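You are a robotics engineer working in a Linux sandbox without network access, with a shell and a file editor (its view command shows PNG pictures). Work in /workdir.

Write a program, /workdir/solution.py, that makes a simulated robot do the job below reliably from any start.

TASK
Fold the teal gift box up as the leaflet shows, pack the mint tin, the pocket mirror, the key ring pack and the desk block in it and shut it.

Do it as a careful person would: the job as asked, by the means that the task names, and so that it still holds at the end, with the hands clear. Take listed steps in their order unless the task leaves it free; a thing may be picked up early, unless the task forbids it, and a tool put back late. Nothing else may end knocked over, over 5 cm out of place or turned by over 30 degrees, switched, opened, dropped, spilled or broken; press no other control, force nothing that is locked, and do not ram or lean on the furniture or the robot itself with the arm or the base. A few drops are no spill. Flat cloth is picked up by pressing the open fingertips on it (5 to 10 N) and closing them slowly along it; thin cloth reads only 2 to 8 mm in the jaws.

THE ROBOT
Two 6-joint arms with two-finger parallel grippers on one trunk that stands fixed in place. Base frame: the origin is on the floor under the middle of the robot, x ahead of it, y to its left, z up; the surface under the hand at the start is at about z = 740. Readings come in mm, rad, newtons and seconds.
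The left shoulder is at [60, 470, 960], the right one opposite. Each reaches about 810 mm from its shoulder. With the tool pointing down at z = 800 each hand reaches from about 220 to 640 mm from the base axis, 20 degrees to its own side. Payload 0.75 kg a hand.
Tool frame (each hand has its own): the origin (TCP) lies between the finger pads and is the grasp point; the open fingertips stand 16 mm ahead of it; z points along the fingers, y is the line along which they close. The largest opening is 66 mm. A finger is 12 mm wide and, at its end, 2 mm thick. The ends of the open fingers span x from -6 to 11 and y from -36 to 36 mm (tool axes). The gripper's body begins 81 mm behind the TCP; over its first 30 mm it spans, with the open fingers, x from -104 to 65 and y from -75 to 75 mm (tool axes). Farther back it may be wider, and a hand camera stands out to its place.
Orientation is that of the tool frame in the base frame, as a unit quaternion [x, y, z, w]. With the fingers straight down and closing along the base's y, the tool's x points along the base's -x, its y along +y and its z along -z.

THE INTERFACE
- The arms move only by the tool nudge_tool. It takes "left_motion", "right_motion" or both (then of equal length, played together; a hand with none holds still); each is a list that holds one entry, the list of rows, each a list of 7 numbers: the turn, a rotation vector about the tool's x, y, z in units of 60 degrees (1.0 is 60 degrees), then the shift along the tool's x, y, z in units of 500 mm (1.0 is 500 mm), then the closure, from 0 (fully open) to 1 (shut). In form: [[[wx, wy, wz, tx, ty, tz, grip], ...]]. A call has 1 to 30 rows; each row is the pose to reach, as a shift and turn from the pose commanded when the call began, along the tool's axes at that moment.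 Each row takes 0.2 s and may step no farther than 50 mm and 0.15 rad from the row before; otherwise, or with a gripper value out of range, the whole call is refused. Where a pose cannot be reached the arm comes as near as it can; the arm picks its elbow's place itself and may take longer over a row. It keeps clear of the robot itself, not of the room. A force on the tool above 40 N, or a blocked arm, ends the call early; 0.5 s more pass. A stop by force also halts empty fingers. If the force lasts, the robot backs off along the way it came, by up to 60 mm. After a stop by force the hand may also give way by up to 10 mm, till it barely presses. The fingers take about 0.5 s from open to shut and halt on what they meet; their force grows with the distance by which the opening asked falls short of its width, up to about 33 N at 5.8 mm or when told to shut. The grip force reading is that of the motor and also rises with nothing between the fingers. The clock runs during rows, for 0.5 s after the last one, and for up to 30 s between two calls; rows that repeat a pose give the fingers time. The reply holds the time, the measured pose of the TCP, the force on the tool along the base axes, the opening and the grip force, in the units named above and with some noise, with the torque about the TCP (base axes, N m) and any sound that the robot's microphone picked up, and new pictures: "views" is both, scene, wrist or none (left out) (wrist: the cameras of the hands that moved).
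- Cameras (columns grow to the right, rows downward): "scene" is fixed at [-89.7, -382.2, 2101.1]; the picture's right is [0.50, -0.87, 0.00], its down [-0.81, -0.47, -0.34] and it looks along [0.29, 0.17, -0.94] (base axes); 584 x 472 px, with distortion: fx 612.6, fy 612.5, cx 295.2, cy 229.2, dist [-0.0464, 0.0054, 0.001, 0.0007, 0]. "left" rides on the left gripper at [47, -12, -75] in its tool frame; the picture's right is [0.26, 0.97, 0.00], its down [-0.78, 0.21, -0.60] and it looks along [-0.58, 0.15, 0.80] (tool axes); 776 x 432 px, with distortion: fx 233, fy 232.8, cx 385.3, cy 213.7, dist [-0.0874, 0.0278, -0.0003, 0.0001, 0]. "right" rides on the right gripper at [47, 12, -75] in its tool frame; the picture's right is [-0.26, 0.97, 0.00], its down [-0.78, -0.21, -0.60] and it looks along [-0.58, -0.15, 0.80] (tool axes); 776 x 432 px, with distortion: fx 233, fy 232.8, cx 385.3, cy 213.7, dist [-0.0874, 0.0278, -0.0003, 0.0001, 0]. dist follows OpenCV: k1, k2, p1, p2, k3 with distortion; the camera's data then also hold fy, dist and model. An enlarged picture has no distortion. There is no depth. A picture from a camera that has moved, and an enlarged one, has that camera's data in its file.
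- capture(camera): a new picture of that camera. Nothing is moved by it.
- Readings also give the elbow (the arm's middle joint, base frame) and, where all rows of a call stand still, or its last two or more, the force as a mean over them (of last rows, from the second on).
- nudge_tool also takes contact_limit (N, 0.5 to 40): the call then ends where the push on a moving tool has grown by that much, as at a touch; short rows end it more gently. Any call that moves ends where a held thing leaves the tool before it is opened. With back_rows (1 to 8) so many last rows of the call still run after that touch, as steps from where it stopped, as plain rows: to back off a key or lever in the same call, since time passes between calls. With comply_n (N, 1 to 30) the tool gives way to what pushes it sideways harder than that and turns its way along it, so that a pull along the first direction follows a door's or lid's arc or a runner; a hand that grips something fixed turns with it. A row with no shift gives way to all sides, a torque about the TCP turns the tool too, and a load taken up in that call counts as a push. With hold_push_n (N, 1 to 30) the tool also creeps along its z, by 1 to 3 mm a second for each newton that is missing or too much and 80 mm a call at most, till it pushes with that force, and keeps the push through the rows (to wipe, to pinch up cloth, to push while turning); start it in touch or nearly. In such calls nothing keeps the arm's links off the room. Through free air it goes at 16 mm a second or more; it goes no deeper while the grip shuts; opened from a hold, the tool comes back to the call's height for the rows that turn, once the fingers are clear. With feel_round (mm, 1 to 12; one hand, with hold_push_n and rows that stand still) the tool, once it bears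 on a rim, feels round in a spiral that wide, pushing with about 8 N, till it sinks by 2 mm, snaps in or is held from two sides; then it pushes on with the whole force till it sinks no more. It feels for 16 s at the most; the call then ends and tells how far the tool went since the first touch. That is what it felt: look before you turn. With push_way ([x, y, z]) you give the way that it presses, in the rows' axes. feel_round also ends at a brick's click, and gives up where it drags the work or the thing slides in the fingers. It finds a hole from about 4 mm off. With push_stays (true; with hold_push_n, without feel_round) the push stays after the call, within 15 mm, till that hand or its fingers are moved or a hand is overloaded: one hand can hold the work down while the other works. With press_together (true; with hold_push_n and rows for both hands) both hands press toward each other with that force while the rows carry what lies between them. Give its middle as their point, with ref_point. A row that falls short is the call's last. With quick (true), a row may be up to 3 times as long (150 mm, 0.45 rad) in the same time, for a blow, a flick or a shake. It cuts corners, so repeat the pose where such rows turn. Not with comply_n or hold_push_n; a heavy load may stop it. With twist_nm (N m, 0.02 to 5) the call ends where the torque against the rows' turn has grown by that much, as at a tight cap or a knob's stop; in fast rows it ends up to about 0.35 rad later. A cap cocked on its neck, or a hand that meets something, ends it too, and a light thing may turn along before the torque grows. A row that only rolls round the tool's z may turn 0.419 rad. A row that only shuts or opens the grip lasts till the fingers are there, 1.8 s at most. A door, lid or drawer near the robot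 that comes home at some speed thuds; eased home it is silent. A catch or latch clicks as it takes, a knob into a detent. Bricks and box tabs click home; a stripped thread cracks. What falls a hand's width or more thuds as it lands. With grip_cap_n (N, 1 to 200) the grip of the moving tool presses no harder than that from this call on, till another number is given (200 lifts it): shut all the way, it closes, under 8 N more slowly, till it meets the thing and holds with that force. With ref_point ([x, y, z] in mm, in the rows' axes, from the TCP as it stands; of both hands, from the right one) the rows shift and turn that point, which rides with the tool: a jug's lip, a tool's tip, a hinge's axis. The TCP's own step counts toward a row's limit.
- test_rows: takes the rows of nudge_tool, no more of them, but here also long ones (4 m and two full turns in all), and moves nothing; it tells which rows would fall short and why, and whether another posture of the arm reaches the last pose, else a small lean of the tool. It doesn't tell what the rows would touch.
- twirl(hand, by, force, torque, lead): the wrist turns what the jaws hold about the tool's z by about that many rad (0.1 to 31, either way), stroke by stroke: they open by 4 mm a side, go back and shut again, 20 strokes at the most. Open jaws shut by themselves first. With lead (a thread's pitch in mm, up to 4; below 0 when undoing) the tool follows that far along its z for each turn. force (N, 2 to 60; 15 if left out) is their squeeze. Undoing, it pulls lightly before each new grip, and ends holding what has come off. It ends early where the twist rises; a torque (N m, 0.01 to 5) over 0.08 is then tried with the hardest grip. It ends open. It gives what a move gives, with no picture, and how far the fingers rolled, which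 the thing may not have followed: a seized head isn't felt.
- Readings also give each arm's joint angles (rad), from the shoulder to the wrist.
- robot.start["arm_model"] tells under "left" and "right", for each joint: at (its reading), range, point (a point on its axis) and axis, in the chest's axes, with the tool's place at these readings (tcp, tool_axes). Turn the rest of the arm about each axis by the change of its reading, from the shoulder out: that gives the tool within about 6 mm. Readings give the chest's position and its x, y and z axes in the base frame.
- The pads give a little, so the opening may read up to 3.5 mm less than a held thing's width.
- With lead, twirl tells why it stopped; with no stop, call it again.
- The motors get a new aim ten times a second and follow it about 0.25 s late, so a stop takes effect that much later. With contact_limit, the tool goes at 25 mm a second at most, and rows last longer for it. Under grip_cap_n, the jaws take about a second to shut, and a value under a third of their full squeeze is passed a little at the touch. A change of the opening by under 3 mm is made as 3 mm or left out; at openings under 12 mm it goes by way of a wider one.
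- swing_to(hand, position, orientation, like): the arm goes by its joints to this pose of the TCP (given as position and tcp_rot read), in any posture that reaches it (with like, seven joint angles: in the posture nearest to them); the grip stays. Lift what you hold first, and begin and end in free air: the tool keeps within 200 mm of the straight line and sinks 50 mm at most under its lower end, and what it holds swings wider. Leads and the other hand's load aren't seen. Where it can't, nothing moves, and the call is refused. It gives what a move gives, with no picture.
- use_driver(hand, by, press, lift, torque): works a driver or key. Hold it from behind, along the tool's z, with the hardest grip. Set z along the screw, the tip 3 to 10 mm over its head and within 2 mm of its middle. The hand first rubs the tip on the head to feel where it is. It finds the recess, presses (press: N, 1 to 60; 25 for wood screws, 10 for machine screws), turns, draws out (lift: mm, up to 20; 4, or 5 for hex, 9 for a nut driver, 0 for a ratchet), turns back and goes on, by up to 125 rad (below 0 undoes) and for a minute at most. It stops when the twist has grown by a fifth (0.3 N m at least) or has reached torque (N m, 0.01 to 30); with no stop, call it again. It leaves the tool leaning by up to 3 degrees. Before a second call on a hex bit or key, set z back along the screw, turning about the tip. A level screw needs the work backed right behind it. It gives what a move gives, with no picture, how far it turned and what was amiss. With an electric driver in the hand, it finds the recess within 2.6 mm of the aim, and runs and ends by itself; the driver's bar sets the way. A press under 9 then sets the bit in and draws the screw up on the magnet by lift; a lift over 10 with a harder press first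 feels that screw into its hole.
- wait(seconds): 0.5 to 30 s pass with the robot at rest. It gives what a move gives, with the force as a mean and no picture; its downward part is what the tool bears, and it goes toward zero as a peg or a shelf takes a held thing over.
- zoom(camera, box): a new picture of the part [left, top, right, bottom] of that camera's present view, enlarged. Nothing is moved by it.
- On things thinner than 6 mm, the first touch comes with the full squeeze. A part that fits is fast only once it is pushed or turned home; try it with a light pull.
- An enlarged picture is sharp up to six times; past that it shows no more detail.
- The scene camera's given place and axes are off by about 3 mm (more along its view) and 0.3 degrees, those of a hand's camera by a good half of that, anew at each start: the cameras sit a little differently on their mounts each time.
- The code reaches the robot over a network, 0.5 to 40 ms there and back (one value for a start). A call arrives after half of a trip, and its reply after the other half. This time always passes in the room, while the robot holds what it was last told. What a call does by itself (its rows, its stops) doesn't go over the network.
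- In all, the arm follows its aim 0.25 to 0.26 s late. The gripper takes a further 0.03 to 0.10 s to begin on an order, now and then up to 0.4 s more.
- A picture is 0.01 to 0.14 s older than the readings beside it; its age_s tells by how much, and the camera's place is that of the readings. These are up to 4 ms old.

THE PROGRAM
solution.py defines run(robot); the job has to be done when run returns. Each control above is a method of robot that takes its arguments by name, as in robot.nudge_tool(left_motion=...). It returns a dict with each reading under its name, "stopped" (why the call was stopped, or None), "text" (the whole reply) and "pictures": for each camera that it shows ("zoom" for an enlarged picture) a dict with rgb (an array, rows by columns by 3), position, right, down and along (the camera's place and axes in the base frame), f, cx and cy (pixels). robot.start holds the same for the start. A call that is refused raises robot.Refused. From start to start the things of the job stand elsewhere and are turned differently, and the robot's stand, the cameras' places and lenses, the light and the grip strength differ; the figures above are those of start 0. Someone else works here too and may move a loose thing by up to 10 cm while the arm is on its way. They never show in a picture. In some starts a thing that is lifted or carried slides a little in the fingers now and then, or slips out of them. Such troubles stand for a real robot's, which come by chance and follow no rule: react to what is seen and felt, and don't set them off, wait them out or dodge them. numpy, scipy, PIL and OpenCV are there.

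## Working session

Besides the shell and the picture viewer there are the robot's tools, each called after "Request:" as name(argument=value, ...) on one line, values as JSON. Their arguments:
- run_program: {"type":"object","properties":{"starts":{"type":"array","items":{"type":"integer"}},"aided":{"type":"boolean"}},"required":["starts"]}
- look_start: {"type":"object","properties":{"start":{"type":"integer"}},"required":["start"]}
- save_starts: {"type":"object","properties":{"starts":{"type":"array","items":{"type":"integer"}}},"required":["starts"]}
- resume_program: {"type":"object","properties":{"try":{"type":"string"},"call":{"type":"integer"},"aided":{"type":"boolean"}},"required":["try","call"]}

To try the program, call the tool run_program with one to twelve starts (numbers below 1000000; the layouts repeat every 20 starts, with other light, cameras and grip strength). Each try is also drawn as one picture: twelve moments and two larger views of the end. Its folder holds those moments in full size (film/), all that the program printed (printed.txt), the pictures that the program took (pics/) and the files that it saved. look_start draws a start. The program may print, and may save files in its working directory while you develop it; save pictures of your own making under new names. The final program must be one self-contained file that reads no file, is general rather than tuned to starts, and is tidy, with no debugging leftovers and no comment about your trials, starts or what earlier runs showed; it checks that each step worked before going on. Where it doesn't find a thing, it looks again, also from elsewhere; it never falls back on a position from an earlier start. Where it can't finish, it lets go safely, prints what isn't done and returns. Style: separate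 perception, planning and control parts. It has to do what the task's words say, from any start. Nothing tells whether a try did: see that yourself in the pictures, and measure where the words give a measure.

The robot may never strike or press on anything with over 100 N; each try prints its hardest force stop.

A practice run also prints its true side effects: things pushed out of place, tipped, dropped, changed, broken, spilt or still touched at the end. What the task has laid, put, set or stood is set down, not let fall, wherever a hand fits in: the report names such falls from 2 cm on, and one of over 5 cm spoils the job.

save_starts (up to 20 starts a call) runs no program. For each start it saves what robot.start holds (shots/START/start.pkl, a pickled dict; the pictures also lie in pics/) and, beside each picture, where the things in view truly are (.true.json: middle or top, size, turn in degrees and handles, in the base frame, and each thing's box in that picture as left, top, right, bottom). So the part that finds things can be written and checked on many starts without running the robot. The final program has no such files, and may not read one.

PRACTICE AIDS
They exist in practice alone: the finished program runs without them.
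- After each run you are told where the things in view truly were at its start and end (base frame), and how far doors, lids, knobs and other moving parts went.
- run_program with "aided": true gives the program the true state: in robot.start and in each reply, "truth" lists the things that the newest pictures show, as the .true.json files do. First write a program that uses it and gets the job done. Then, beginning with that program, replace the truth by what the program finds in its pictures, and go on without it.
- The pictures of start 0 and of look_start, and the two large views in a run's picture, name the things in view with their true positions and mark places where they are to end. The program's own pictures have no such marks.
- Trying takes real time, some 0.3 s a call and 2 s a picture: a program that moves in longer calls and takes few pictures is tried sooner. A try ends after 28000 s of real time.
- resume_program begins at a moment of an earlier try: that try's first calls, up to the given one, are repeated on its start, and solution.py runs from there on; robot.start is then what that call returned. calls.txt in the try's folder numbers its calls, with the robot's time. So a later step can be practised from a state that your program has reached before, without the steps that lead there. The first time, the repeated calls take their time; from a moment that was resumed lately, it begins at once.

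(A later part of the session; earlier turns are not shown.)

```bash
cd /workdir; cat src/60_job*.py
```

```text
# ============================================================================
# The job
# ============================================================================

class GiveUp(Exception):
    """A step could not be done."""


def attempts(count, complaint):
    """Count the attempts at a step, and give up when none of them has succeeded."""
    yield from range(count)
    raise GiveUp(complaint)


# The middles of the wide areas in which the blank and the items are sought.
BLANK_AREA = table_pose(350, -170, 175)
ITEM_AREA, ITEM_AREA_REACH = (400, 90), 290

# Where the box has to stand (x, y, yaw) so that the hands reach each part of the work.
FAR_SIDE = table_pose(340, -218, 178)
NEAR_SIDE = table_pose(388, -218, 174)
EARS = table_pose(370, -212, 180)
INNER_WALL = table_pose(338, -238, 180)
FRONT_WALL = table_pose(330, -205, 180)
LOCKING = table_pose(355, -140, 180)
FAR_WING = table_pose(385, -140, 168)
NEAR_WING = table_pose(399, -140, 180)
PACKING = table_pose(328, -124, 190)

# Settings of the creases: known ones, and lists of those among which the pictures decide.
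LOCKED = {'front wall': 90.0, 'wall top': 88.0, 'inner wall': 92.0, 'left side': 88.0,
          'right side': 88.0, 'left front ear': 90.0, 'right front ear': 90.0}
DOUBLED = {**LOCKED, 'wall top': 60.0, 'inner wall': 120.0}
FRONT_SETTINGS = [dict(zip(('front wall', 'wall top', 'inner wall'), angles)) for angles in
                  [(wall, 12, 55) for wall in range(0, 70, 3)] + [(90, 84, 95)] +
                  [(wall, top, 73) for wall in range(36, 70, 3) for top in (15, 35)]]
LID_SETTINGS = [{'back wall': float(wall), 'lid': float(lid)} for wall in range(0, 91, 6)
                for lid in range(0, 97, 6) if 0.2 * wall - 4 < lid < 2.5 * wall + 13]


class Job:
    """The steps of the job. Each looks, acts and looks again until its result is seen."""

    def __init__(self, robot):
        self.rig = Rig(robot)
        self.hands = self.rig.hands
        self.scene = View(robot.start['pictures']['scene'], camera_pose(robot.start['pictures']['scene']))
        self.scene_error = np.eye(4)
        self.box = Box(BLANK_AREA)
        self.setback = np.zeros(3)
        self.settled = {}
        self.placed = set()

    def steps(self):
        return [('finding the blank', self.find_blank),
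                ('folding the far side', self.fold_far_side),
                ('folding the near side', self.fold_near_side),
                ('folding the ears', self.fold_ears),
                ('raising the front wall', self.raise_front),
                ('locking the front wall', self.lock_front),
                ('creasing the wings and the flap', self.crease_lid_flaps),
                ('raising the back wall', self.raise_back),
                ('packing the items', self.pack),
                ('shutting the lid', self.shut)]

    # ---- seeing ----

    def scene_view(self, searches=(), margin=50):
        """The scene camera's picture, enlarged about the box."""
        corners = np.vstack([apply(frames[name], panel.outline) for name, panel in PANELS.items()
                             for frames in sample_settings(self.box, searches)])
        pixels = self.scene.pixels(np.vstack([corners + margin * way for way in (X, -X, Y, -Y)]))
        size = np.array(self.scene.evidence.shape[::-1], float)
        low, high = np.clip([pixels.min(0), pixels.max(0)], 0, size)
        half = size / 2 * max(((high - low) / size).max(), 0.2)
        middle = np.clip((low + high) / 2, half, size - half)
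        picture = self.rig.scene_picture([*(middle - half), *(middle + half)])
        return View(picture, self.scene_error @ camera_pose(picture))

    def hand_view(self, side):
        picture, mount = self.rig.hand_picture(side)
        hand = self.hands[side]
        return View(picture, hand.tool @ mount @ hand.mount, (1.5, 0.4))

    def look(self, side, *searches):
        """Find the box and its folds, as they lie to the given hand; return that hand's view.

        If the hand's camera sees little of the box, the scene camera has to find it in its old place.
        """
        views = [self.hand_view(side), self.scene_view(searches)]
        fit = track(self.box, views, searches)
        strayed = gap(fit.box.frame, self.box.frame)[0] > 25
        if max(fit.matches) < 80 or (strayed and fit.matches[0] < 15):
            if not self.search(self.scene_view(margin=600), 70, searches):
                self.park(side)
                self.search(self.scene_view(margin=600), 70, searches)
            raise Stopped('the box is not where it was')
        error = views[0].eye @ inv(fit.eyes[0])
        below = np.r_[self.hands[side].tool[:2, 3], TABLE]
        drift = (apply(error, below) - below) * [1, 1, 0]
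        level = shifted(about(below, turn(UP, heading(error[:3, 0]))), drift)
        self.box = Box(level @ fit.box.frame, {**fit.box.angles, **self.settled})
        return views[0]

    def search(self, view, least, searches=()):
        """Look for the box all over the table; tell whether so many points of it were seen."""
        guess = Box(locate(self.box, [view], searches, reach=280, swing=60), self.box.angles)
        fit = track(guess, [view], searches)
        if fit.matches[0] >= least:
            self.box.frame = fit.box.frame
        return fit.matches[0] >= least

    # ---- moving ----

    def choose(self, side, options, steps_of):
        """Of several ways to do a thing, the reachable one that turns the wrist least and keeps it bent."""
        hand, best = self.hands[side], None
        for option in options:
            steps = steps_of(option)
            joints, cost = hand.chain.posture(steps[0].tool), 0.0
            for step in steps:
                if joints is not None:
                    joints = hand.chain.inverse(step.tool, joints)
                if joints is not None:
                    roll = abs(joints[5]) + 0.3 * abs(joints[5] - hand.aim[5])
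                    cost = max(cost, roll + 12 * max(0.65 - joints[4], 0))
            if joints is not None and (best is None or cost < best[0]):
                best = cost, option
        if best is None:
            raise Stopped(f'the {side} hand cannot reach its work')
        return best[1]

    def withdraw(self, side):
        """Let go after a stop and rise clear of the work."""
        hand = self.hands[side]
        start = hand.tool
        if start[2, 3] < TABLE + 85:
            opening = MAX_OPENING if hand.width > 1 else 0
            for step in (Step(shifted(start, 5 * UP), opening, rows=6),
                         Step(shifted(start, 45 * UP - 45 * start[:3, 2]))):
                with contextlib.suppress(Stopped):
                    self.rig.move(**{side: [step]})
        with contextlib.suppress(Stopped):
            self.rig.anchor(side)

    @contextlib.contextmanager
    def guard(self, *sides):
        """If a motion is stopped, take these hands off the work and go on after the block."""
        try:
            yield
        except Stopped:
            for side in sides:
                self.withdraw(side)

    def park(self, side):
        if gap(self.hands[side].tool, parking_pose(side))[0] > 40:
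            self.rig.travel(side, parking_pose(side))

    def hold_down(self, side, hold):
        self.rig.move(**{side: [hold.above(), hold.above(6)]})
        self.rig.touch_down(side, hold)
        self.rig.move(**{side: [hold.press(rows=2)]})
        return hold

    def stands_at(self, station, leeway=16):
        shift, swing = gap(self.box.frame, station)
        return shift < leeway and swing < leeway / 220

    def bring_to(self, station, leeway=16):
        if self.stands_at(station, leeway):
            return
        too_far = norm((self.box.crease('left side')[0] - SHOULDERS['right'])[:2]) > 580
        if self.box.angles['left side'] < 70:
            self.drag(station)
        elif self.box.lid_angle > 25:
            self.carry('left', 'front wall', station)
        elif too_far and self.box.angles['right side'] > 70:
            self.carry('right', 'right side', station)
        else:
            self.carry('right', 'left side', station)
        self.box.frame = station

    def drag(self, goal):
        """Press both ends of the blank and slide it to a pose."""
        nearer = np.clip((self.box.point(0, -172)[0] + goal[0, 3]) / 2 - 345, -60, 45)
        plans = {'left': Slide('left', self.box.frame, goal, (nearer, -172)),
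                 'right': Slide('right', self.box.frame, goal, (-65, 178))}
        for side, plan in plans.items():
            self.rig.travel(side, plan.above().tool, 0)
        self.rig.move(**{side: plan.touch() for side, plan in plans.items()})
        before = {side: self.hands[side].tool for side in plans}
        self.rig.move(pace=18, **{side: plan.draw() for side, plan in plans.items()})
        for side, plan in plans.items():
            plan.make_up((self.hands[side].tool - before[side])[:3, 3])
        self.rig.move(pace=18, **{side: plan.finish() for side, plan in plans.items()})
        self.park('left')

    def carry(self, side, wall, goal):
        """Shift and turn the box by a standing wall."""
        def plan_for(sign):
            return Carry(self.box, wall, goal, sign)

        sign = self.choose(side, (1, -1), lambda sign: plan_for(sign).take() + plan_for(sign).draw())
        self.rig.travel(side, Carry.over(plan_for(sign).grasp), 44, height=90)
        self.look(side)
        plan = plan_for(sign)
        self.rig.move(**{side: [Step(plan.over(plan.grasp))] + plan.take()}, grip_cap_n=20)
        self.rig.move(**{side: plan.draw()}, pace=16)
        self.rig.move(**{side: plan.leave()})

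    # ---- the blank ----

    def find_blank(self):
        """Find the flat blank, and learn from it how far off the arms' readings are."""
        view = self.scene
        for _ in attempts(3, 'the blank is not found'):
            if self.search(view, 150):
                break
            for side in self.hands:
                self.park(side)
            view = self.scene_view(margin=600)
        sightings = []
        for side, other in (('right', 'left'), ('left', 'right')):
            self.park(other)
            self.learn_arm(side, sightings)
        self.setback = Y * np.clip(self.box.frame[1, 3] + 235, -20, 0)

    def clear_of_tray(self, station):
        """Where the blank lay far to the right, the tray may stand close by."""
        return shifted(station, self.setback)

    def learn_arm(self, side, sightings):
        hand, seen = self.hands[side], 0
        for _ in attempts(2, f'the {side} camera does not see the blank'):
            for goal in calibration_poses(side, self.box):
                with self.guard(side):
                    self.rig.travel(side, goal, MAX_OPENING, height=0)
                    seen += self.add_sighting(hand, sightings)
            if seen >= 4:
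                return

    def add_sighting(self, hand, sightings):
        self.box = track(self.box, [self.scene_view()], []).box
        picture, mount = self.rig.hand_picture(hand.side)
        found = sight_blank(self.box, View(picture, hand.tool @ mount @ hand.mount, (15, 4)))
        if found is None:
            return False
        sightings.append(Sighting(hand.side, hand.joints, mount, inv(self.scene_error) @ found[0], found[1]))
        chains = {side: arm.chain for side, arm in self.hands.items()}
        arms, scene_error = calibrate(chains, sightings, self.box.point(0, 90))
        for side, arm in self.hands.items():
            arm.offsets, arm.mount = arms[side]
        self.box.frame = scene_error @ inv(self.scene_error) @ self.box.frame
        self.scene_error = scene_error
        return True

    # ---- flaps ----

    def fold_flap(self, names, goal, station, searches, along=0.0, roll=48, pinch_from=27):
        """Fold a flap up from the table stroke by stroke, until it stays at the goal angle.

        It is pried up by its edge until it stands steep enough to be pinched without jamming.
        """
        def stroke_for(sign):
            return FlapStroke(self.box, names, along, sign)

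        deepest, creased, rolls = overfold(goal + 7), False, 0
        for attempt in attempts(24, f'the {names[-1]} does not come up'):
            with self.guard('right', 'left'):
                self.bring_to(station)
                sign = self.choose('right', (1, -1), lambda sign: [
                    stroke_for(sign).step(2, part, CARD) for part in (0, 25, roll)])
                self.rig.travel('right', stroke_for(sign).above(75).tool, MAX_OPENING, height=90)
                self.look('right', *searches if attempt else ())
                stroke = stroke_for(sign)
                if stroke.angle >= goal:
                    return
                if not self.stands_at(station, 24):
                    continue
                if stroke.angle < pinch_from:
                    creased |= self.pry(FlapStroke(self.box, names[-1:], along, sign), creased)
                elif stroke.angle < min(70 - 4 * rolls, 66):
                    self.pinch_and_roll(stroke, min(roll + 4 * rolls, 48), 6 * (len(names) - 1))
                    rolls = min(rolls + 1, 3)
                else:
                    self.fold_over(FoldOver(self.box, names, along, sign), deepest)
                    deepest = min(deepest + 4, 168)

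    def approach_flap(self, stroke):
        self.rig.move(right=[stroke.above(60), stroke.above(10), stroke.above(10)])
        self.rig.trim('right')
        self.rig.touch_down('right', stroke)

    def pry(self, stroke, creased):
        """Lift a flap by its edge, gently while it has no crease; tell whether it has one now."""
        right = self.hands['right']
        self.approach_flap(stroke)
        self.rig.move(right=[stroke.above(0, stroke.press, rows=3)])
        stroke.press += np.clip(27 - norm(right.force), 0, 12)
        self.rig.move(right=stroke.take_edge() + stroke.lift(stroke.LEVEL, 3, 2), grip_cap_n=10)
        stroke.press -= max(norm(right.force) - 27, 0)
        if creased:
            stages = (3, 20, 3, 17, 0), (20, 47, 2, 20, 6)
        else:
            stages = (3, 10, 1.5, 17, 3), (10, 17, 1, 18, 3), (17, 47, 1.2, 19, 6)
        for start, end, per_row, squeeze, pause in stages:
            self.rig.move(right=stroke.lift(start, end, per_row), pace=45, grip_cap_n=squeeze)
            if stroke.angle < 10 and right.squeeze < 3:
                break
            if pause:
                self.rig.wait(pause)
        self.rig.move(right=stroke.let_down(end), pace=45)
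        return end > 17

    def pinch_and_roll(self, stroke, roll, slack):
        self.approach_flap(stroke)
        self.rig.move(right=stroke.pinch(20), grip_cap_n=200)
        self.rig.move(right=stroke.roll_over(roll), pace=45)
        self.rig.wait(8)
        self.rig.move(right=stroke.roll_back(roll, springback(90 + roll) - 88 - slack), pace=45)

    def fold_over(self, stroke, angle):
        self.rig.move(right=[stroke.above(70), stroke.above(56, rows=2)])
< truncated lines 326-381 >
...all(self.box, along).entry(90).tool, MAX_OPENING)
        self.look_at_front()
        plan = FrontWall(self.box, along)
        self.rig.move(left=[plan.entry(70), plan.entry(8), plan.entry(8)], grip_cap_n=200)
        self.rig.trim('left')
        return hold, plan

    def work_front(self, hold, steps, **options):
        """The left hand works while the right one braces the base against it."""
        braces = [hold.press(-0.5 * step.wrench[:3] * [1, 1, 0]) for step in steps]
        self.rig.move(left=steps, right=braces, **options)

    def raise_front(self):
        """Crease the inner wall, then the front wall, so that both stay part way up."""
        search = [{'wall top': 0.15 * angle, 'inner wall': 0.85 * angle} for angle in range(0, 111, 2)]
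        self.fold_flap(['wall top', 'inner wall'], 58, INNER_WALL, [search], roll=34)
        for _ in attempts(6, 'the front wall does not come up'):
            with self.guard('left', 'right'):
                hold, plan = self.get_under_front(FRONT_WALL, 0)
                self.work_front(hold, plan.scoop() + plan.raise_wall())
                self.rig.wait(6)
                self.work_front(hold, plan.lower_wall())
                self.rig.move(right=hold.leave())
                self.look_at_front()
            self.park('left')
            if self.box.angles['front wall'] > 30:
                return

    def lock_front(self):
        """Roll the inner wall over the ears and press its tabs home."""
        for _ in attempts(6, 'the tabs of the front wall do not click'):
            with self.guard('right', 'left'):
                self.double_front()
            if self.check_front() > 82:
                self.settled = LOCKED
                self.box.angles.update(LOCKED)
                return

    def check_front(self):
        with self.guard('left'):
            self.rig.travel('left', FrontWall(self.box, 70).overhead().tool, MAX_OPENING)
            self.look_at_front()
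        self.park('left')
        return self.box.angles['front wall']

    def double_front(self):
        hold, plan = self.get_under_front(LOCKING, 70)
        self.work_front(hold, plan.scoop() + plan.raise_wall() + plan.bend_in())
        self.rig.trim('left')
        self.work_front(hold, plan.roll_over())
        self.work_front(hold, plan.squeeze(20))
        self.rig.wait(6)
        height = 18
        if self.hands['left'].width < 12:
            self.rig.move(left=plan.squeeze(20), grip_cap_n=12)
            self.rig.move(right=hold.leave())
            height = self.press_tabs(plan)
            hold = hold_from_behind(self.box)
            self.rig.travel('right', hold.above().tool, height=110)
            self.hold_down('right', hold)
        self.rig.move(left=plan.leave(height))
        self.rig.move(right=hold.leave())

    def press_tabs(self, plan):
        """The left hand pinches both walls at one end; the right one presses the other end down.

        Returns the height at which the left fingertips end.
        """
        def ridge(force, **details):
            return press_ridge(self.box, aside, force, **details)

        right, aside, height, clicks = self.hands['right'], 0.0, 18, self.rig.clicks
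        self.box.angles.update(DOUBLED)
        self.rig.travel('right', ridge(0, height=44).tool, 0, height=110)
        self.look('right')
        for _ in range(4):
            self.rig.move(right=[ridge(0, height=8)] * 2)
            self.rig.trim('right')
            for forces in ((14, 14), (24, 32, 38, 38)):
                self.rig.move(right=[ridge(force) for force in forces])
                if right.miss[2] < -8:
                    break
            else:
                height = self.slide_down(plan, clicks)
                break
            aside -= 3 * np.sign(right.miss @ self.box.direction(Y))
            self.rig.move(right=[Step(shifted(right.tool, (10 - right.miss[2]) * UP), rows=5)])
        self.rig.move(right=[ridge(0, height=6, rows=5), ridge(0, height=44)])
        return height

    def slide_down(self, plan, clicks):
        """The left hand draws the pinched walls down, harder while no new click has been heard."""
        self.rig.move(left=plan.squeeze(15, 20))
        for height, force, pause in ((9, 28, 4), (7, 32, 8)):
            self.rig.move(left=plan.squeeze(height, force))
            if self.rig.clicks == clicks:
                self.rig.wait(pause)
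            if self.rig.clicks > clicks:
                break
        return height + self.hands['left'].miss[2]

    # ---- the back wall and the lid ----

    def crease_lid_flaps(self):
        """The wings must stand square to enter the box; the flap stays wider, so that it grips."""
        for name, station, along in (('left lid wing', FAR_WING, 36), ('right lid wing', NEAR_WING, -28)):
            self.fold_flap([name], 88, station, [angles_of(name, 0, 108)], along)
        self.fold_flap(['lid flap'], 65, NEAR_WING, [angles_of('lid flap', 0, 108)],
                       along=-12, roll=40, pinch_from=34)

    def gauge_lid(self):
        """Read the angles of the back wall and the lid from the scene camera alone."""
        fit = track(self.box, [self.scene_view([LID_SETTINGS])], [LID_SETTINGS])
        self.box.angles.update({name: fit.box.angles[name] for name in LID_SETTINGS[0]})

    def overlook(self, *searches):
        self.rig.travel('left', overlooking_pose(self.box), MAX_OPENING)
        return self.look('left', *searches)

    def raise_back(self):
        """With the left hand on the base: clear the back ears out of the way, then raise the back wall."""
        for attempt in attempts(8, 'the back wall does not come up'):
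            with self.guard('right', 'left'):
                self.bring_to(PACKING, 30 if attempt else 16)
                if not attempt:
                    self.park('right')
                self.overlook(*[LID_SETTINGS] if attempt else ())
                if self.box.angles['back wall'] > 34:
                    return
                hold = hold_from_front(self.box)
                self.rig.travel('left', hold.above().tool, 0)
                self.hold_down('left', hold)
                if self.box.lid_angle < 13:
                    for name in ('right back ear', 'left back ear'):
                        self.push_ear(name)
                    self.lift_lid(min(67 + 5 * attempt, 77))
                if self.box.lid_angle < 36:
                    self.raise_lid()
                self.push_back_wall()
                self.rig.move(left=hold.leave())

    def push_ear(self, name):
        """Push an ear in, farther each time, until it stays inside the back wall's crease."""
        def plan_for(sign):
            return EarPush(self.box, name, sign, 146 + 6 * pushes)

        for pushes in range(4):
            sign = self.choose('right', (1, -1), lambda sign: plan_for(sign).push())
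            plan = plan_for(sign)
            self.rig.travel('right', plan.step(min(plan.start, 50), 70).tool, 0, height=90)
            self.look('right', angles_of(name, 30, 116))
            if self.box.angles[name] > 88 or pushes == 3:
                return
            plan = plan_for(sign)
            self.rig.move(right=[plan.step(plan.start, 70)] + plan.push())
            self.rig.trim('right')
            self.rig.wait(5)
            self.rig.move(right=plan.leave())

    def lift_lid(self, top):
        def plan_for(sign):
            return LidLift(self.box, sign, top)

        sign = self.choose('right', (1, -1), lambda sign: plan_for(sign).up())
        self.rig.travel('right', Carry.over(plan_for(sign).flap.grasp), 44, height=90)
        self.look('right')
        plan = plan_for(sign)
        self.rig.move(right=[Step(Carry.over(plan.flap.grasp))] + plan.flap.take(), grip_cap_n=20)
        self.rig.move(right=plan.up())
        self.rig.wait(5)
        self.rig.move(right=plan.down())
        self.gauge_lid()
        if self.box.lid_angle < 13:
            raise Stopped('the lid has sunk back')

    @contextlib.contextmanager
    def behind_lid(self):
        """However the work on the lid ends, the right hand then backs away from it."""
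        try:
            yield
        finally:
            self.rig.move(right=[Step(away_from_lid(self.box, self.hands['right'].aimed_tool))], pace=22)

    def reachable_sweep(self, sweep_for, end):
        sign = self.choose('right', (1, -1), lambda sign: sweep_for(self.box, sign).sweep(
            self.box.lid_angle, end, stride=10))
        return sweep_for(self.box, sign)

    def raise_lid(self):
        plan = self.reachable_sweep(raising_sweep, 98)
        start = plan.enter()[0].tool
        self.rig.travel('right', shifted(start, -65 * start[:3, 2]), 0, height=180)
        with self.behind_lid():
            self.rig.move(right=plan.enter() + plan.sweep(plan.first, 98))
            self.rig.wait(7)
            self.rig.move(right=plan.sweep(98, 46, 3, stride=8) + [plan.at(42, 30)])
        self.gauge_lid()
        if self.box.lid_angle < 33:
            raise Stopped('the lid has sunk back')

    def push_back_wall(self):
        sign = self.choose('right', (1, -1), lambda sign: BackWallPush(self.box, sign).push())
        plan = BackWallPush(self.box, sign)
        self.rig.travel('right', plan.entry(120).tool, 0)
        with self.behind_lid():
            self.rig.move(right=plan.push())
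            self.rig.wait(10)
            self.rig.move(right=plan.ease_off())

    # ---- packing ----

    def pack(self):
        """An item that has fallen into the box is taken first; one that resists waits for the others."""
        sights, surveys, tries = {}, 0, dict.fromkeys(ITEMS, 0)
        for _ in attempts(18, 'not all of the items are in the box'):
            with self.guard('left'):
                self.bring_to(PACKING, 40)
                inside = self.overlook(LID_SETTINGS)
                self.placed = {name for name in self.placed if self.is_packed(name, inside)}
                missing = [name for name in ITEMS if name not in self.placed]
                if not missing:
                    return
                if any(name not in sights for name in missing):
                    views = [inside] + self.survey(wide=surveys > 0)
                    sights = find_items(views, ITEM_AREA, ITEM_AREA_REACH)
                    surveys += 1
                name = min(missing, key=lambda name: (not self.box.holds(sights[name][1:3]), tries[name]))
                tries[name] += 1
                self.transfer(name, sights.pop(name))

    def survey(self, wide):
        views = []
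        for goal in survey_poses(wide):
            self.rig.travel('left', goal, MAX_OPENING)
            views.append(self.hand_view('left'))
        return views

    def is_packed(self, name, view):
        sight = item_candidates([view], name, self.box.point(*ITEMS[name].slot), 14, 1.0)[0]
        return sight.score > FAINTLY_SEEN

    def transfer(self, name, sight):
        """Look at an item from close by, take it and set it down in its slot."""
        def plan_for(way):
            return Transfer(self.box, name, sight, *way)

        def key_steps(way):
            plan = plan_for(way)
            return [plan.hover()] + plan.take()[:1]

        left, item = self.hands['left'], ITEMS[name]
        lean = 28 if item.slot[1] > 0 else 16
        way = self.choose('left', [(spin, lean) for spin in range(0, 360, item.spin)], key_steps)
        self.rig.travel('left', plan_for(way).hover().tool, MAX_OPENING, height=100)
        sight = find_item_near(self.hand_view('left'), name, sight)
        if sight.score < CLEARLY_SEEN:
            raise Stopped(f'the {name} is not where it was')
        plan = plan_for(way)
        self.rig.move(left=plan.descend())
        self.rig.trim('left')
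        self.rig.move(left=plan.take(), grip_cap_n=9)
        if abs(left.width - item.width + 1) > 5:
            raise Stopped(f'the {name} is not in the fingers')
        self.rig.move(left=plan.lift(), loaded=True)
        self.rig.travel('left', plan.before_slot().tool, height=0, loaded=True)
        self.rig.move(left=plan.lower(), loaded=True)
        self.placed.add(name)
        self.rig.trim('left')
        self.rig.move(left=plan.set_down())
        self.rig.move(left=plan.leave())

    # ---- shutting ----

    def shut(self):
        for attempt in attempts(7, 'the lid does not stay shut'):
            with self.guard('left', 'right'):
                self.bring_to(PACKING, 40)
                self.overlook(LID_SETTINGS)
                if self.box.lid_angle > 174:
                    break
                self.sweep_shut(min(15 + 3 * attempt, 24))
                self.rig.wait(5)
        for side in self.hands:
            self.park(side)

    def sweep_shut(self, depth):
        """The right hand swings the lid over; the left one backs the box and tucks the flap in."""
        front = FrontWall(self.box)
        self.rig.travel('left', front.backstop(70, 8).tool, 0)
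        self.rig.move(left=[front.backstop(0, 8)] * 2)
        self.rig.trim('left')
        self.rig.move(left=[front.backstop()] * 2)
        lid = self.reachable_sweep(shutting_sweep, 180)
        self.rig.travel('right', away_from_lid(self.box, lid.enter()[0].tool), 0)
        with self.behind_lid():
            self.rig.move(right=lid.enter(), pace=22)
            for start, end in ((lid.first, 135), (135, 153), (153, 163)):
                if end > lid.first:
                    steps = lid.sweep(max(start, lid.first), end, stride=2.5)
                    self.rig.move(right=steps, left=[
                        front.backstop(force=step.wrench[:3] @ front.outward) for step in steps])
            self.rig.move(left=front.tuck(depth))
            self.rig.move(right=[lid.at(168, rows=3), lid.at(172, rows=3)], left=front.guide_down(depth))
            if self.hands['right'].miss[2] > 3:
                raise Stopped('the flap has landed on the wall')
            self.rig.move(left=front.back_to_wall())
            self.rig.move(right=lid.sweep(172, 178))
            self.rig.move(right=[lid.at(180, 0, force, rows=4) for force in (10, 10, 24, 24)])
            self.rig.wait(10)
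            self.rig.move(right=[lid.at(180, 3, 0, rows=4), lid.at(180, 20, 0, rows=4), lid.at(180, 60, 0)])
        self.rig.move(left=[front.backstop(0, 8), front.backstop(80, 8)])

    def let_go(self):
        for side in self.hands:
            with contextlib.suppress(self.rig.robot.Refused):
                self.withdraw(side)


def run(robot):
    job = Job(robot)
    steps = job.steps()
    for number, (_, step) in enumerate(steps):
        try:
            step()
        except (GiveUp, Stopped, robot.Refused) as reason:
            job.let_go()
            print(f'Stopped: {reason}. Not done:', ', '.join(name for name, _ in steps[number:]))
            return
    print('The box is folded, packed and shut.')
```

Request:
resume_program(try="072_start128", call=446, aided=true)

```text
start 128: the program ran to its end; ended at 1001 s after 97 calls; force stops 1, the hardest at 44 N; side effects: none; picture: runs/077_start128/film.png
truly, at the start (base frame, mm): teal gift box middle [359.0, -233.0, 741.0], turned 151.0 degrees; mint tin middle [393.0, 227.0, 752.0], turned -140.0 degrees; teal gift box inside top [358.0, -235.0, 743.0], turned 151.0 degrees; pocket mirror middle [393.0, 96.0, 752.0], turned -123.0 degrees; key ring pack middle [457.0, 147.0, 752.0], turned -146.0 degrees; desk block middle [330.0, 179.0, 752.0], turned -147.0 degrees; teal gift box front wall middle [421.0, -123.0, 741.0], turned to -0.0 degrees (shut 90.0, open 0.0); teal gift box wall top middle [435.0, -98.0, 741.0], turned to -0.0 degrees (shut 90.0, open 0.0); teal gift box inner wall middle [449.0, -74.0, 741.0], turned to 0.0 degrees (shut 90.0, open 0.0); teal gift box right side middle [253.0, -174.0, 741.0], turned to 0.0 degrees (shut 90.0, open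 0.0); teal gift box right front ear middle [316.0, -63.0, 741.0], turned to -0.0 degrees (shut 90.0, open 0.0); order tray middle [393.0, 162.0, 744.0], turned -143.0 degrees; teal gift box left side middle [465.0, -293.0, 741.0], turned to 0.0 degrees (shut 90.0, open 0.0); teal gift box left front ear middle [528.0, -182.0, 741.0], turned to -0.0 degrees (shut 90.0, open 0.0); teal gift box back wall middle [297.0, -344.0, 741.0], turned to -0.0 degrees (shut 90.0, open 0.0); teal gift box right back ear middle [192.0, -284.0, 741.0], turned to 0.0 degrees (shut 90.0, open 0.0)
truly, at the end (base frame, mm): teal gift box middle [393.0, -138.0, 742.0], turned 178.0 degrees; mint tin middle [393.0, 227.0, 752.0], turned -140.0 degrees; teal gift box inside top [393.0, -140.0, 743.0], turned 178.0 degrees; pocket mirror middle [393.0, 96.0, 752.0], turned -123.0 degrees; key ring pack middle [457.0, 147.0, 752.0], turned -146.0 degrees; desk block middle [330.0, 179.0, 752.0], turned -147.0 degrees; teal gift box right lid wing middle [275.0, -387.0, 742.0], turned to 0.1 degrees (shut 90.0, open 0.0); teal gift box lid middle [387.0, -386.0, 741.0], turned to 0.0 degrees (shut 90.0, open 0.0); teal gift box right back ear middle [321.0, -243.0, 767.0], turned to 73.1 degrees (shut 90.0, open 0.0); teal gift box lid flap middle [384.0, -503.0, 742.0], turned to 0.1 degrees (shut 90.0, open 0.0); teal gift box back wall middle [390.0, -265.0, 741.0], turned to -0.0 degrees (shut 90.0, open 0.0); teal gift box left lid wing middle [498.0, -393.0, 742.0], turned to 0.5 degrees (shut 90.0, open 0.0); teal gift box left back ear middle [461.0, -247.0, 767.0], turned to 71.9 degrees (shut 90.0, open 0.0); teal gift box right side middle [297.0, -135.0, 767.0], turned to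 89.5 degrees (shut 90.0, open 0.0); white printed t-shirt middle [436.0, 416.0, 764.0], its own corners (two of the hem, then the upper outer ends) [[429.0, 445.0, 741.0], [417.0, 423.0, 741.0], [459.0, 366.0, 741.0], [356.0, 432.0, 747.0]], the middle of its top edge [497.0, 416.0, 750.0], 23% lying open; order tray middle [393.0, 162.0, 744.0], turned -143.0 degrees
truly, parts that move: teal gift box front wall turns from 90 (shut) to 0 (open) degrees: -0 at the start, -0 to 89.4 on the way, 89.4 at the end; teal gift box wall top turns from 90 (shut) to 0 (open) degrees: -0 at the start, -0 to 91.7 on the way, 91.7 at the end; teal gift box inner wall turns from 90 (shut) to 0 (open) degrees: 0 at the start, 0 to 87.4 on the way, 87.4 at the end; teal gift box right side turns from 90 (shut) to 0 (open) degrees: 0 at the start, 0 to 89.5 on the way, 89.5 at the end; teal gift box right front ear turns from 90 (shut) to 0 (open) degrees: -0 at the start, -0 to 89.6 on the way, 89.6 at the end; teal gift box left side turns from 90 (shut) to 0 (open) degrees: 0 at the start, 0 to 89.5 on the way, 89.4 at the end; teal gift box left front ear turns from 90 (shut) to 0 (open) degrees: -0 at the start, -0 to 89.6 on the way, 89.6 at the end; teal gift box back wall turns from 90 (shut) to 0 (open) degrees: -0 at the start, -0.1 to -0 on the way, -0 at the end
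```

```bash
cd /workdir; cat dev/variants.txt; cat dev/x4.py; ls runs/077_start128; grep -v "TEXT\|^t[0-9]" runs/077_start128/out.txt | cut -c1-200 | tail -80
```

```text
[{'cap':19,'top':3,'stages':((3,24,4,19,0),)}]*2 + [{'cap':19,'top':3,'stages':((3,8,.6,19,3),(8,12,.4,19,3),(12,17,.4,19,3))}]*2 + [{'cap':19,'top':3,'along':10,'stages':((3,10,1.5,19,3),(10,17,1,19,3))}]*2

VARIANTS = eval(open('/workdir/dev/variants.txt').read())
SHOTS = []
def shot(job, tag, pic=True):
    R = job.rig.robot; R.truth = {}; h = job.hands['right']
    if pic:
        r = R.zoom(camera='right', box=[270, 110, 530, 255]); SHOTS.append(r['pictures']['zoom']['rgb'])
    else: job.scene_view()
    t = R.truth.get('right lid wing'); l = R.truth.get('lid')
    tilt = math.degrees(to_rotvec(h.tool[:3, :3] @ h.aimed_tool[:3, :3].T)[1])
    return '%s F%.0f w%.1f s%.0f t%+.1f a%s' % (tag, h.force[2], h.width, h.squeeze, tilt, '%.0f' % t['now'] if t else '?')
def x_crease(self):
    name = 'right lid wing'; right = self.hands['right']
    for var in VARIANTS:
        with self.guard('right'):
            self.bring_to(NEAR_WING)
            along = var.get('along', -28)
            sign = self.choose('right', (1, -1), lambda sign: [FlapStroke(self.box, [name], along, sign).step(2, part, CARD) for part in (0, 25, 48)])
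            self.rig.travel('right', FlapStroke(self.box, [name], along, sign).above(75).tool, MAX_OPENING, height=90)
            self.look('right')
            stroke = FlapStroke(self.box, [name], along, sign); stroke.LEVEL = var.get('level', -2.5); T = []
            self.approach_flap(stroke)
            self.rig.move(right=[stroke.above(0, stroke.press, rows=3)])
            stroke.press += np.clip(27 - norm(right.force), 0, var.get('top', 6))
            pass
            self.rig.move(right=stroke.take_edge(), grip_cap_n=10); T.append(shot(self, 'e'))
            self.rig.move(right=[stroke.step(stroke.INSET, stroke.LEVEL, stroke.span, press=stroke.press, rows=2)] + stroke.lift(stroke.LEVEL, 3, 2), grip_cap_n=var.get('cap', 10)); T.append(shot(self, '3'))
            stroke.press -= max(norm(right.force) - 27, 0)
            for start, end, per_row, squeeze, pause in var.get('stages', ((3, 10, 1.5, 17, 3), (10, 17, 1, 18, 3))):
                self.rig.move(right=stroke.lift(start, end, per_row), pace=45, grip_cap_n=squeeze); T.append(shot(self, str(end)))
                if right.squeeze < 3: break
                self.rig.wait(pause)
            ok = right.squeeze >= 3
            while len(SHOTS) % 5: SHOTS.append(SHOTS[0] * 0)
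            log(len(str(var)), 'OK' if ok else 'MISS', ' | '.join(T))
            self.rig.move(right=stroke.let_down(end), pace=45)
            if ok: break
    S = [cv2.resize(s, (390, 218), interpolation=cv2.INTER_AREA) for s in SHOTS[:len(SHOTS) // 5 * 5]]
    cv2.imwrite('shots.png', np.vstack([np.hstack(S[i:i + 5]) for i in range(0, len(S), 5)])[..., ::-1])
    raise GiveUp('enough')
x_crease.__name__ = 'crease_lid_flaps'; Job.crease_lid_flaps = x_crease
calls.txt
film
film.png
look_0449.pkl
look_0455.pkl
look_0470.pkl
look_0485.pkl
look_0503.pkl
look_0518.pkl
look_0528.pkl
out.txt
pics
printed.txt
shots.png
solution.py
trace.txt
resumed /workdir/runs/072_start128/ck_lock_front.pkl
53 MISS e F27 w45.2 s8 t+0.7 a0 | 3 F23 w44.9 s16 t+0.3 a6 | 24 F15 w32.0 s0 t-0.0 a0
53 MISS e F24 w47.6 s8 t+0.8 a0 | 3 F26 w47.2 s16 t+0.4 a6 | 24 F16 w32.0 s0 t-0.3 a0
96 MISS e F35 w50.3 s8 t+0.3 a1 | 3 F31 w49.9 s16 t+0.1 a7 | 8 F30 w49.5 s14 t+0.2 a13 | 12 F19 w32.4 s0 t-0.5 a0
96 MISS e F26 w46.4 s8 t+0.6 a0 | 3 F26 w46.0 s16 t+0.4 a6 | 8 F23 w32.4 s0 t-0.1 a0
  STOP c522 ['x_crease', 'approach_flap', 'touch_down'] stopped in row 3 (right hand): the force on the tool passed 
87 MISS e F36 w47.2 s8 t+0.3 a1 | 3 F27 w46.8 s16 t+0.4 a7 | 10 F27 w46.4 s15 t-0.0 a14 | 17 F21 w31.6 s0 t-0.6 a0
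FAILED enough
end wall 305
```

View /workdir/runs/077_start128/shots.png

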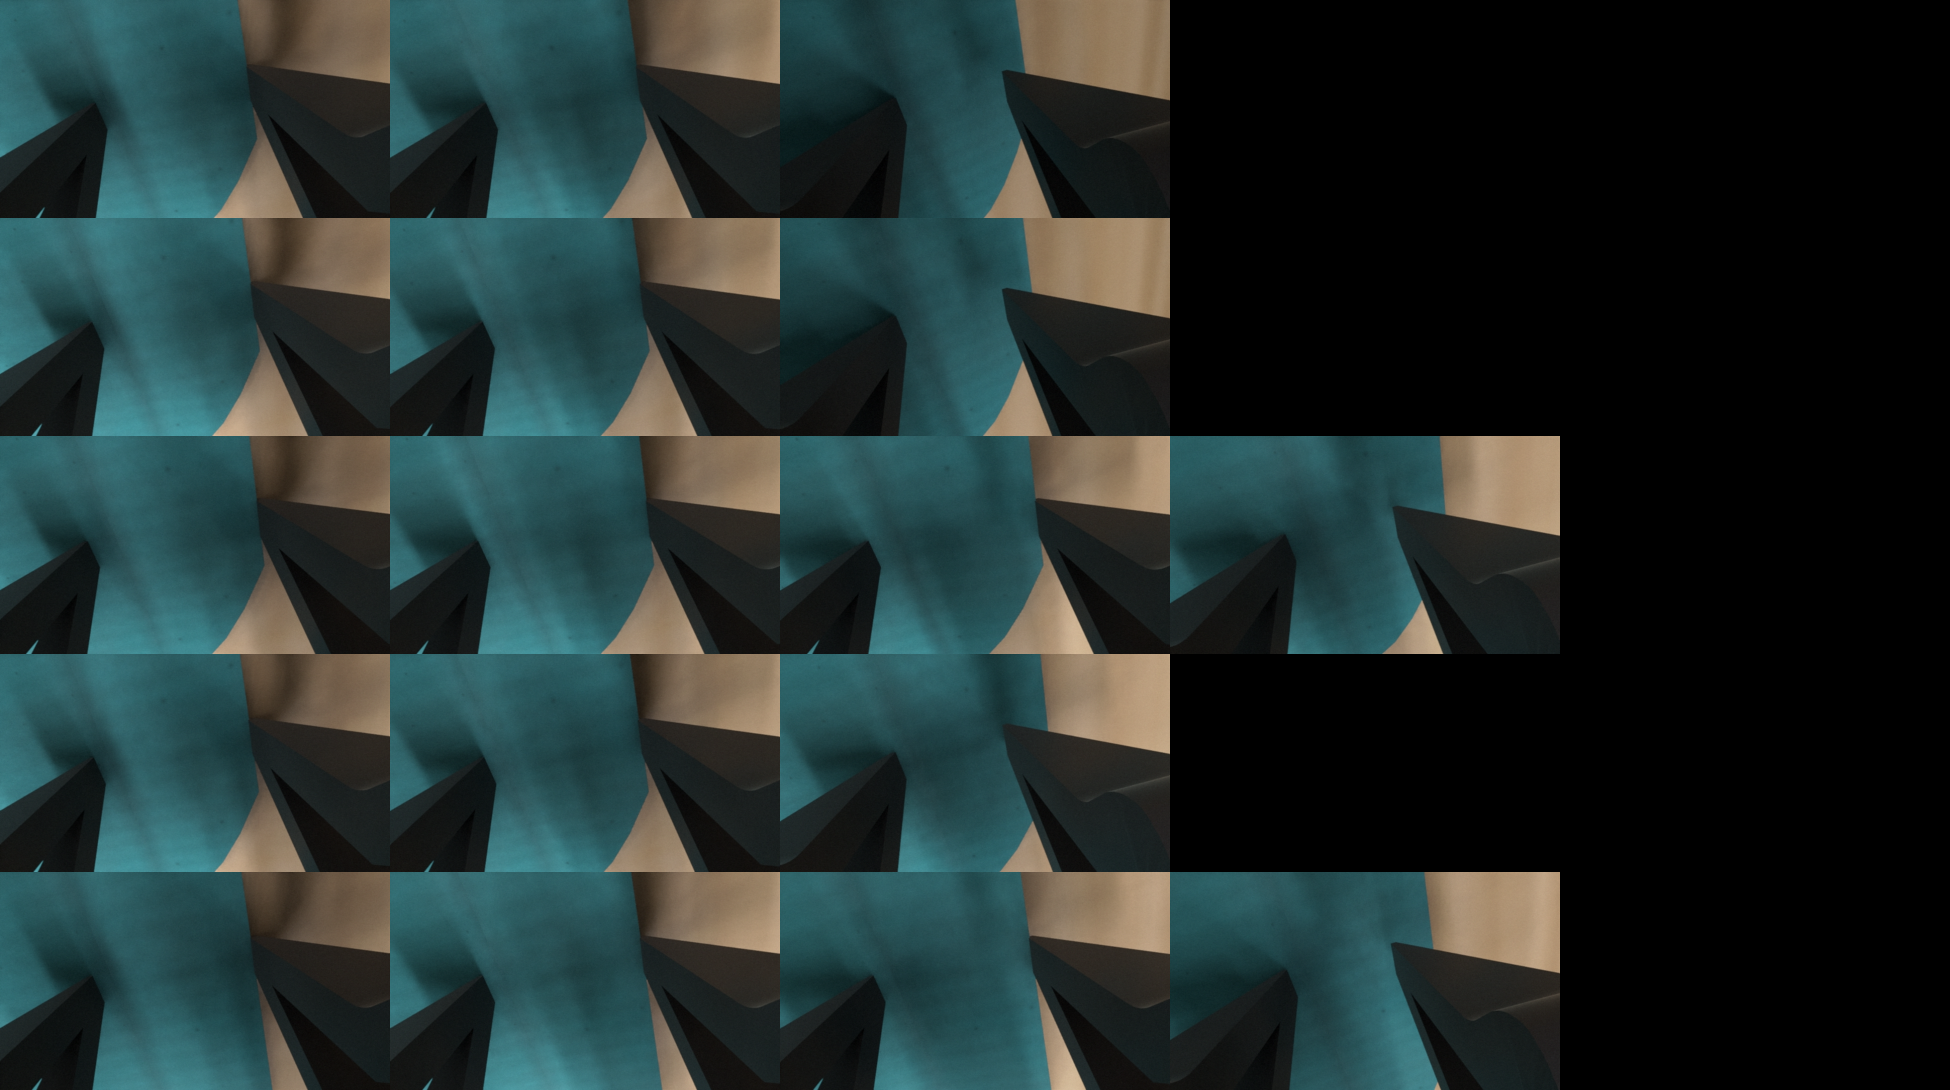

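```bash
cd /workdir; grep -n "class FlapStroke" -A95 src/40_planning.py; cat dev/e31.py
```

```text
75:class FlapStroke:
76-    """Steps that fold a flap up from the table with one hand.
77-
78-    The inner fingertip pins the card just inside the crease and the outer
79-    finger takes the flap's edge. The hand then rolls about the inner tip.
80-    """
81-    LEVEL, INSET = -2.5, 5.0
82-
83-    def __init__(self, box, names, along, sign):
84-        crease, self.outward = box.crease(names[0])
85-        self.origin = crease + CARD / 2 * UP + along * np.cross(UP, self.outward)
86-        self.sign = sign
87-        self.angle = sum(box.angles[name] for name in names)
88-        last = PANELS[names[-1]]
89-        edge = apply(box.panel_frames()[names[-1]], last.crease + last.width * last.outward)
90-        self.reach = max((edge - crease) @ self.outward, 0.0)
91-        self.span = self.reach + self.INSET - 1
92-        self.deep = last.width
93-        self.wide = min(self.span + 9, MAX_OPENING)
94-        self.press = 33.0
95-
96-    def step(self, inset, roll, width, opening=None, height=0.0, press=0.0, rows=1):
97-        rotation = tool_axes(self.sign * self.outward, -self.outward, roll)
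98-        point = self.origin - (inset + 1) * self.outward + height * UP
99-        push = -press * (UP + 0.06 * self.outward)
100-        return fingertip(point, rotation, opening, push, -self.sign * (width / 2 + 1), rows)
101-
102-    def above(self, height, press=0.0, rows=1):
103-        return self.step(self.INSET, self.LEVEL, self.wide, self.wide, height, press, rows)
104-
105-    def take_edge(self):
106-        return [self.above(0, self.press),
107-                self.step(self.INSET, self.LEVEL, self.span, max(self.span - 14, 0), press=self.press),
108-                self.step(self.INSET, self.LEVEL, self.span, press=self.press, rows=4)]
109-
110-    def lift(self, start, end, per_row):
111-        return [self.step(self.INSET, roll, self.span, press=self.press)
112-                for roll in np.linspace(start, end, math.ceil((end - start) / per_row) + 1)[1:]]
113-
114-    def let_down(self, roll):
115-        """Roll back until the crease no longer pushes, then let go."""
116-        held = self.angle + roll + 5
117-        slack = max(roll - held + springback(held), 3)
118-        return [self.step(self.INSET, slack, self.span, press=12, rows=5),
119-                self.step(self.INSET, slack, self.span, height=4, rows=2),
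120-                self.step(self.INSET + 3, slack, self.wide, self.wide, height=6, rows=2),
121-                self.step(self.INSET + 3, 0, self.wide, height=75, rows=4)]
122-
123-    def pinch(self, press):
124-        return [self.step(self.INSET, self.LEVEL, self.wide, press=press),
125-                self.step(2, 0, CARD, 0, press=press, rows=6),
126-                self.step(2, 0, CARD, 0, press=press, rows=3)]
127-
128-    def roll_over(self, roll):
129-        """With the flap pinched, roll clear of the table, so that the card follows freely."""
130-        return [self.step(2, 0, CARD, height=1.5, rows=4)] + [
131-            self.step(2, part, CARD, height=1.5)
132-            for part in np.linspace(0, roll, math.ceil(roll / 3) + 1)[1:]]
133-
134-    def roll_back(self, start, end):
135-        steps = [self.step(2, roll, CARD, height=1.5)
136-                 for roll in np.linspace(start, end, math.ceil((start - end) / 3.5) + 1)[1:]]
137-        return steps + [self.step(2, end, CARD, height=4, rows=2),
138-                        self.step(14, end, 30, 30, height=6, rows=3),
139-                        self.step(14, 0, 30, height=70, rows=4)]
140-
141-
142-class FoldOver(FlapStroke):
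143-    """Steps that fold a standing flap far over, so that it stays upright.
144-
145-    The fingers come down astride the flap, the inner tip as far inside the
146-    crease as the opening allows, and the outer one closes over it.
147-    """
148-
149-    def __init__(self, box, names, along, sign):
150-        super().__init__(box, names, along, sign)
151-        self.inset = min(self.deep, MAX_OPENING - 8 - self.reach)
152-
153-    def above(self, height, press=0.0, rows=1):
154-        return self.step(self.inset, 2, MAX_OPENING, MAX_OPENING, height, press, rows)
155-
156-    def leaning(self, angle, press, rows):
157-        roll = float(np.clip(angle - 84, 2, 44))
158-        radius = self.deep if angle - roll < 90 else (self.inset * sin(roll) + 1) / sin(angle - roll)
159-        width = min(self.inset * cos(roll) + radius * cos(angle - roll) + 0.5, MAX_OPENING)
160-        return self.step(self.inset, roll, width, width, press=press, rows=rows)
161-
162-    def fold(self, angle):
163-        return ([self.above(0, 30, rows=2)]
164-                + [self.leaning(part, 30, 2 if part < 125 else 4)
165-                   for part in np.linspace(self.angle, angle, 11)])
166-
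167-    def come_back(self, angle):
168-        steps = [self.leaning(part, np.interp(part, [95, angle], [12, 24]), 2)
169-                 for part in np.linspace(angle, 85, 8)]
170-        return ([step._replace(opening=min(step.opening + 8, MAX_OPENING)) for step in steps]
import glob,re,sys
rows=[]
for d in sorted(sum([glob.glob('runs/%s_start*'%p) for p in sys.argv[1:]],[])):
    try: L=open(d+'/trace.txt').read().splitlines(); O=open(d+'/out.txt').read().splitlines()
    except: continue
    looks=[(int(m[1]),m[2],l) for l in O if (m:=re.match(r't\d+ c(\d+) r \[(.*?)\]',l))]
    ck=[(int(m[2]),m[1]) for l in O if (m:=re.match(r'CKPT (\w+) call (\d+)',l))]
    cur=None
    for i,l in enumerate(L):
        if 'fold_flap/pry' in l:
            m=re.search(r'^c(\d+).* e\[(.*?)\] F\[(.*?)\] w([\d.]+) s(-?\d+)',l)
            if cur is None: cur=[]; td=L[i-1]
            cur.append(m.groups())
        elif cur:
            c=int(cur[0][0]); st=[n for k,n in ck if k>=c]; st=st[0] if st else '?'
            b=[x for x in looks if x[0]<c][-1]; a=[x for x in looks if x[0]>c]; a=a[0] if a else b
            ang=lambda s:' '.join(s.split('] ')[-1].split()[:2])
            rows.append((st,d[5:].replace('_start','.'),c,b[1],re.search(r'F\[(.*?)\]',td)[1],[(x[1],x[2],x[3],x[4]) for x in cur[:-1]],ang(b[2]),ang(a[2]),a[1])); cur=None
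for r in rows:
    x,y,yaw=map(int,r[3].split())
    if r[0] in('crease_lid_flaps','?') and yaw>174 and 'lf' not in r[7] and 'llw' not in r[7]:
        s=r[5]
        print(r[1],r[2],x,'dx%+d'%(int(r[8].split()[0])-x),'td',r[4].split()[2],'|',' '.join('%s/%s/%s'%(q[1].split()[2],q[2][:2],q[3]) for q in s),'|',r[6],'>',r[7])
print()
for r in rows:
    if r[0]=='fold_near_side' and int(r[5][0][2][:2])>48:
        s=r[5];x=int(r[3].split()[0])
        print(r[1],r[2],x,'dx%+d'%(int(r[8].split()[0])-x),'td',r[4].split()[2],'|',' '.join('%s/%s/%s'%(q[1].split()[2],q[2][:2],q[3]) for q in s),'|',r[6],'>',r[7])
```

```bash
cd /workdir; python3 dev/e31.py 071 072 | awk 'NF==0{exit} {print}' | cut -c1-170
```

```text
072.102 537 400 dx-6 td 11 | 16/56/2 23/48/9 26/48/13 17/32/0 |  > rlw=-1
072.102 550 394 dx-1 td 21 | 22/55/0 26/44/9 18/32/0 | rlw=-1 > rlw=-2
072.102 561 393 dx-2 td 24 | 25/55/0 25/44/9 24/44/13 15/31/0 | rlw=-2 > rlw=-2
072.102 574 391 dx-3 td 16 | 20/55/0 29/46/9 23/46/14 16/32/0 | rlw=-2 > rlw=-2
072.102 587 388 dx-2 td 21 | 19/55/0 26/45/9 29/44/14 18/31/0 | rlw=-2 > rlw=-2
072.102 600 386 dx+1 td 21 | 22/55/0 24/47/9 26/46/14 27/46/18 15/30/0 | rlw=-2 > rlw=6(8!)
072.102 615 387 dx+8 td 21 | 20/55/0 28/47/9 30/46/12 27/37/14 | rlw=6(8!) > rlw=31
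072.108 515 402 dx-2 td 17 | 20/55/0 27/45/8 26/44/15 19/31/0 |  > rlw=3(0!)
072.108 528 400 dx-3 td 24 | 26/55/0 19/34/0 19/33/0 | rlw=3(0!) > rlw=3
072.108 539 397 dx-1 td 27 | 25/55/1 27/45/9 27/45/15 20/32/0 | rlw=3 > rlw=4
072.108 552 396 dx+8 td 20 | 25/55/0 24/47/8 24/46/15 24/40/16 22/39/19 | rlw=4 > rlw=23(26!)
072.108 570 404 dx+4 td 16 | 19/52/1 28/40/9 26/33/16 24/31/13 | rlw=23(26!) > rlw=45
072.113 513 400 dx+0 td 19 | 21/56/1 22/45/9 24/45/15 27/44/16 20/31/0 |  > rlw=7
072.113 528 400 dx+7 td 20 | 17/55/1 27/45/8 29/44/15 28/38/19 | rlw=7 > rlw=30
072.114 528 401 dx+0 td 26 | 29/54/0 27/42/9 27/42/16 28/42/15 24/39/19 | rbe=70(74!) > rbe=70(74!) rlw=17(22!)
072.114 546 401 dx+5 td 16 | 20/52/0 30/41/9 26/35/17 26/34/11 | rbe=70(74!) rlw=17(22!) > rbe=70(74!) rlw=39(42!)
072.115 581 400 dx+1 td 13 | 13/55/2 29/47/9 26/46/14 29/45/18 |  > rlw=5
072.115 599 401 dx+4 td 13 | 13/56/2 26/47/8 29/47/13 26/43/16 29/38/15 | rlw=5 > rlw=30
072.115 657 414 dx-2 td 20 | 27/51/0 31/41/9 20/33/12 15/31/8 | lf=24 rbe=80(75!) > wt=88(92!) iw=92(87!)
072.116 518 403 dx+5 td 24 | 19/54/0 23/45/9 26/45/15 25/44/17 24/39/18 |  > rlw=20(25!)
072.116 536 408 dx+4 td 16 | 19/52/0 24/39/8 26/35/16 26/33/14 | rlw=20(25!) > rlw=40(43!)
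072.118 498 401 dx+7 td 19 | 24/54/0 29/45/8 26/44/15 25/44/16 21/38/17 |  > rlw=22(25!)
072.118 516 408 dx+5 td 18 | 24/51/0 24/39/8 25/34/14 25/32/14 | rlw=22(25!) > rlw=43
072.119 485 399 dx+7 td 11 | 23/55/0 28/43/8 22/43/15 22/41/15 24/38/20 |  > rlw=21(25!)
072.119 501 406 dx+5 td 12 | 25/52/0 21/38/8 20/34/14 20/32/12 | rlw=21(25!) > rlw=41(44!)
072.122 499 402 dx+6 td 22 | 21/55/0 24/46/8 28/45/15 28/45/16 25/38/16 |  > rlw=22(26!)
072.122 515 408 dx+4 td 16 | 21/51/0 22/37/7 26/34/16 23/31/12 | rlw=22(26!) > rlw=42
072.128 547 403 dx-3 td 19 | 19/55/1 19/46/8 19/32/0 | lbe=67(72!) > lbe=68(72!) rlw=3(0!)
072.128 558 400 dx-2 td 22 | 22/55/0 27/46/8 18/32/0 | lbe=68(72!) rlw=3(0!) > rlw=4(0!)
072.128 569 398 dx-3 td 18 | 21/55/1 24/49/8 19/39/0 | rlw=4(0!) > lbe=68(72!) rlw=3(0!)
072.128 580 395 dx-2 td 25 | 26/55/0 27/48/8 28/47/16 20/32/0 | lbe=68(72!) rlw=3(0!) > lbe=68(72!) rlw=2
072.128 593 393 dx-2 td 29 | 32/54/0 30/47/8 27/46/15 12/31/0 | lbe=68(72!) rlw=2 > rlw=3
072.128 606 391 dx-1 td 23 | 23/55/0 27/47/8 29/47/15 15/30/0 | rlw=3 > rlw=6(4!)
072.128 619 390 dx+6 td 20 | 20/55/2 26/49/8 24/48/15 24/48/14 25/39/16 | rlw=6(4!) > lbe=68(72!) rlw=24(27!)
072.128 637 396 dx+4 td 16 | 20/52/0 24/40/8 22/33/11 22/30/12 | lbe=68(72!) rlw=24(27!) > lbe=67(72!) rlw=46(49!)
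072.24 547 400 dx-2 td 18 | 22/55/0 24/41/8 23/41/16 17/32/0 | lbe=67(71!) > rlw=2
072.24 560 398 dx+0 td 18 | 24/55/0 26/43/9 19/43/15 25/39/16 21/39/20 | rlw=2 > rlw=20(23!)
072.24 578 398 dx+1 td 32 | 30/52/0 25/40/9 27/35/19 21/33/12 | rlw=20(23!) > rlw=40
072.30 487 401 dx-1 td 27 | 26/54/0 27/43/9 26/43/15 19/31/0 |  > rlw=3
072.30 500 400 dx+2 td 27 | 24/54/0 25/42/8 22/41/16 24/41/16 24/38/16 | rlw=3 > rlw=24
072.30 516 402 dx+2 td 22 | 27/51/0 28/37/10 24/34/15 22/32/13 | rlw=24 > rlw=42
072.30 571 414 dx-1 td 17 | 24/49/0 26/38/9 20/33/15 22/30/12 | lf=28(25!) > 
```

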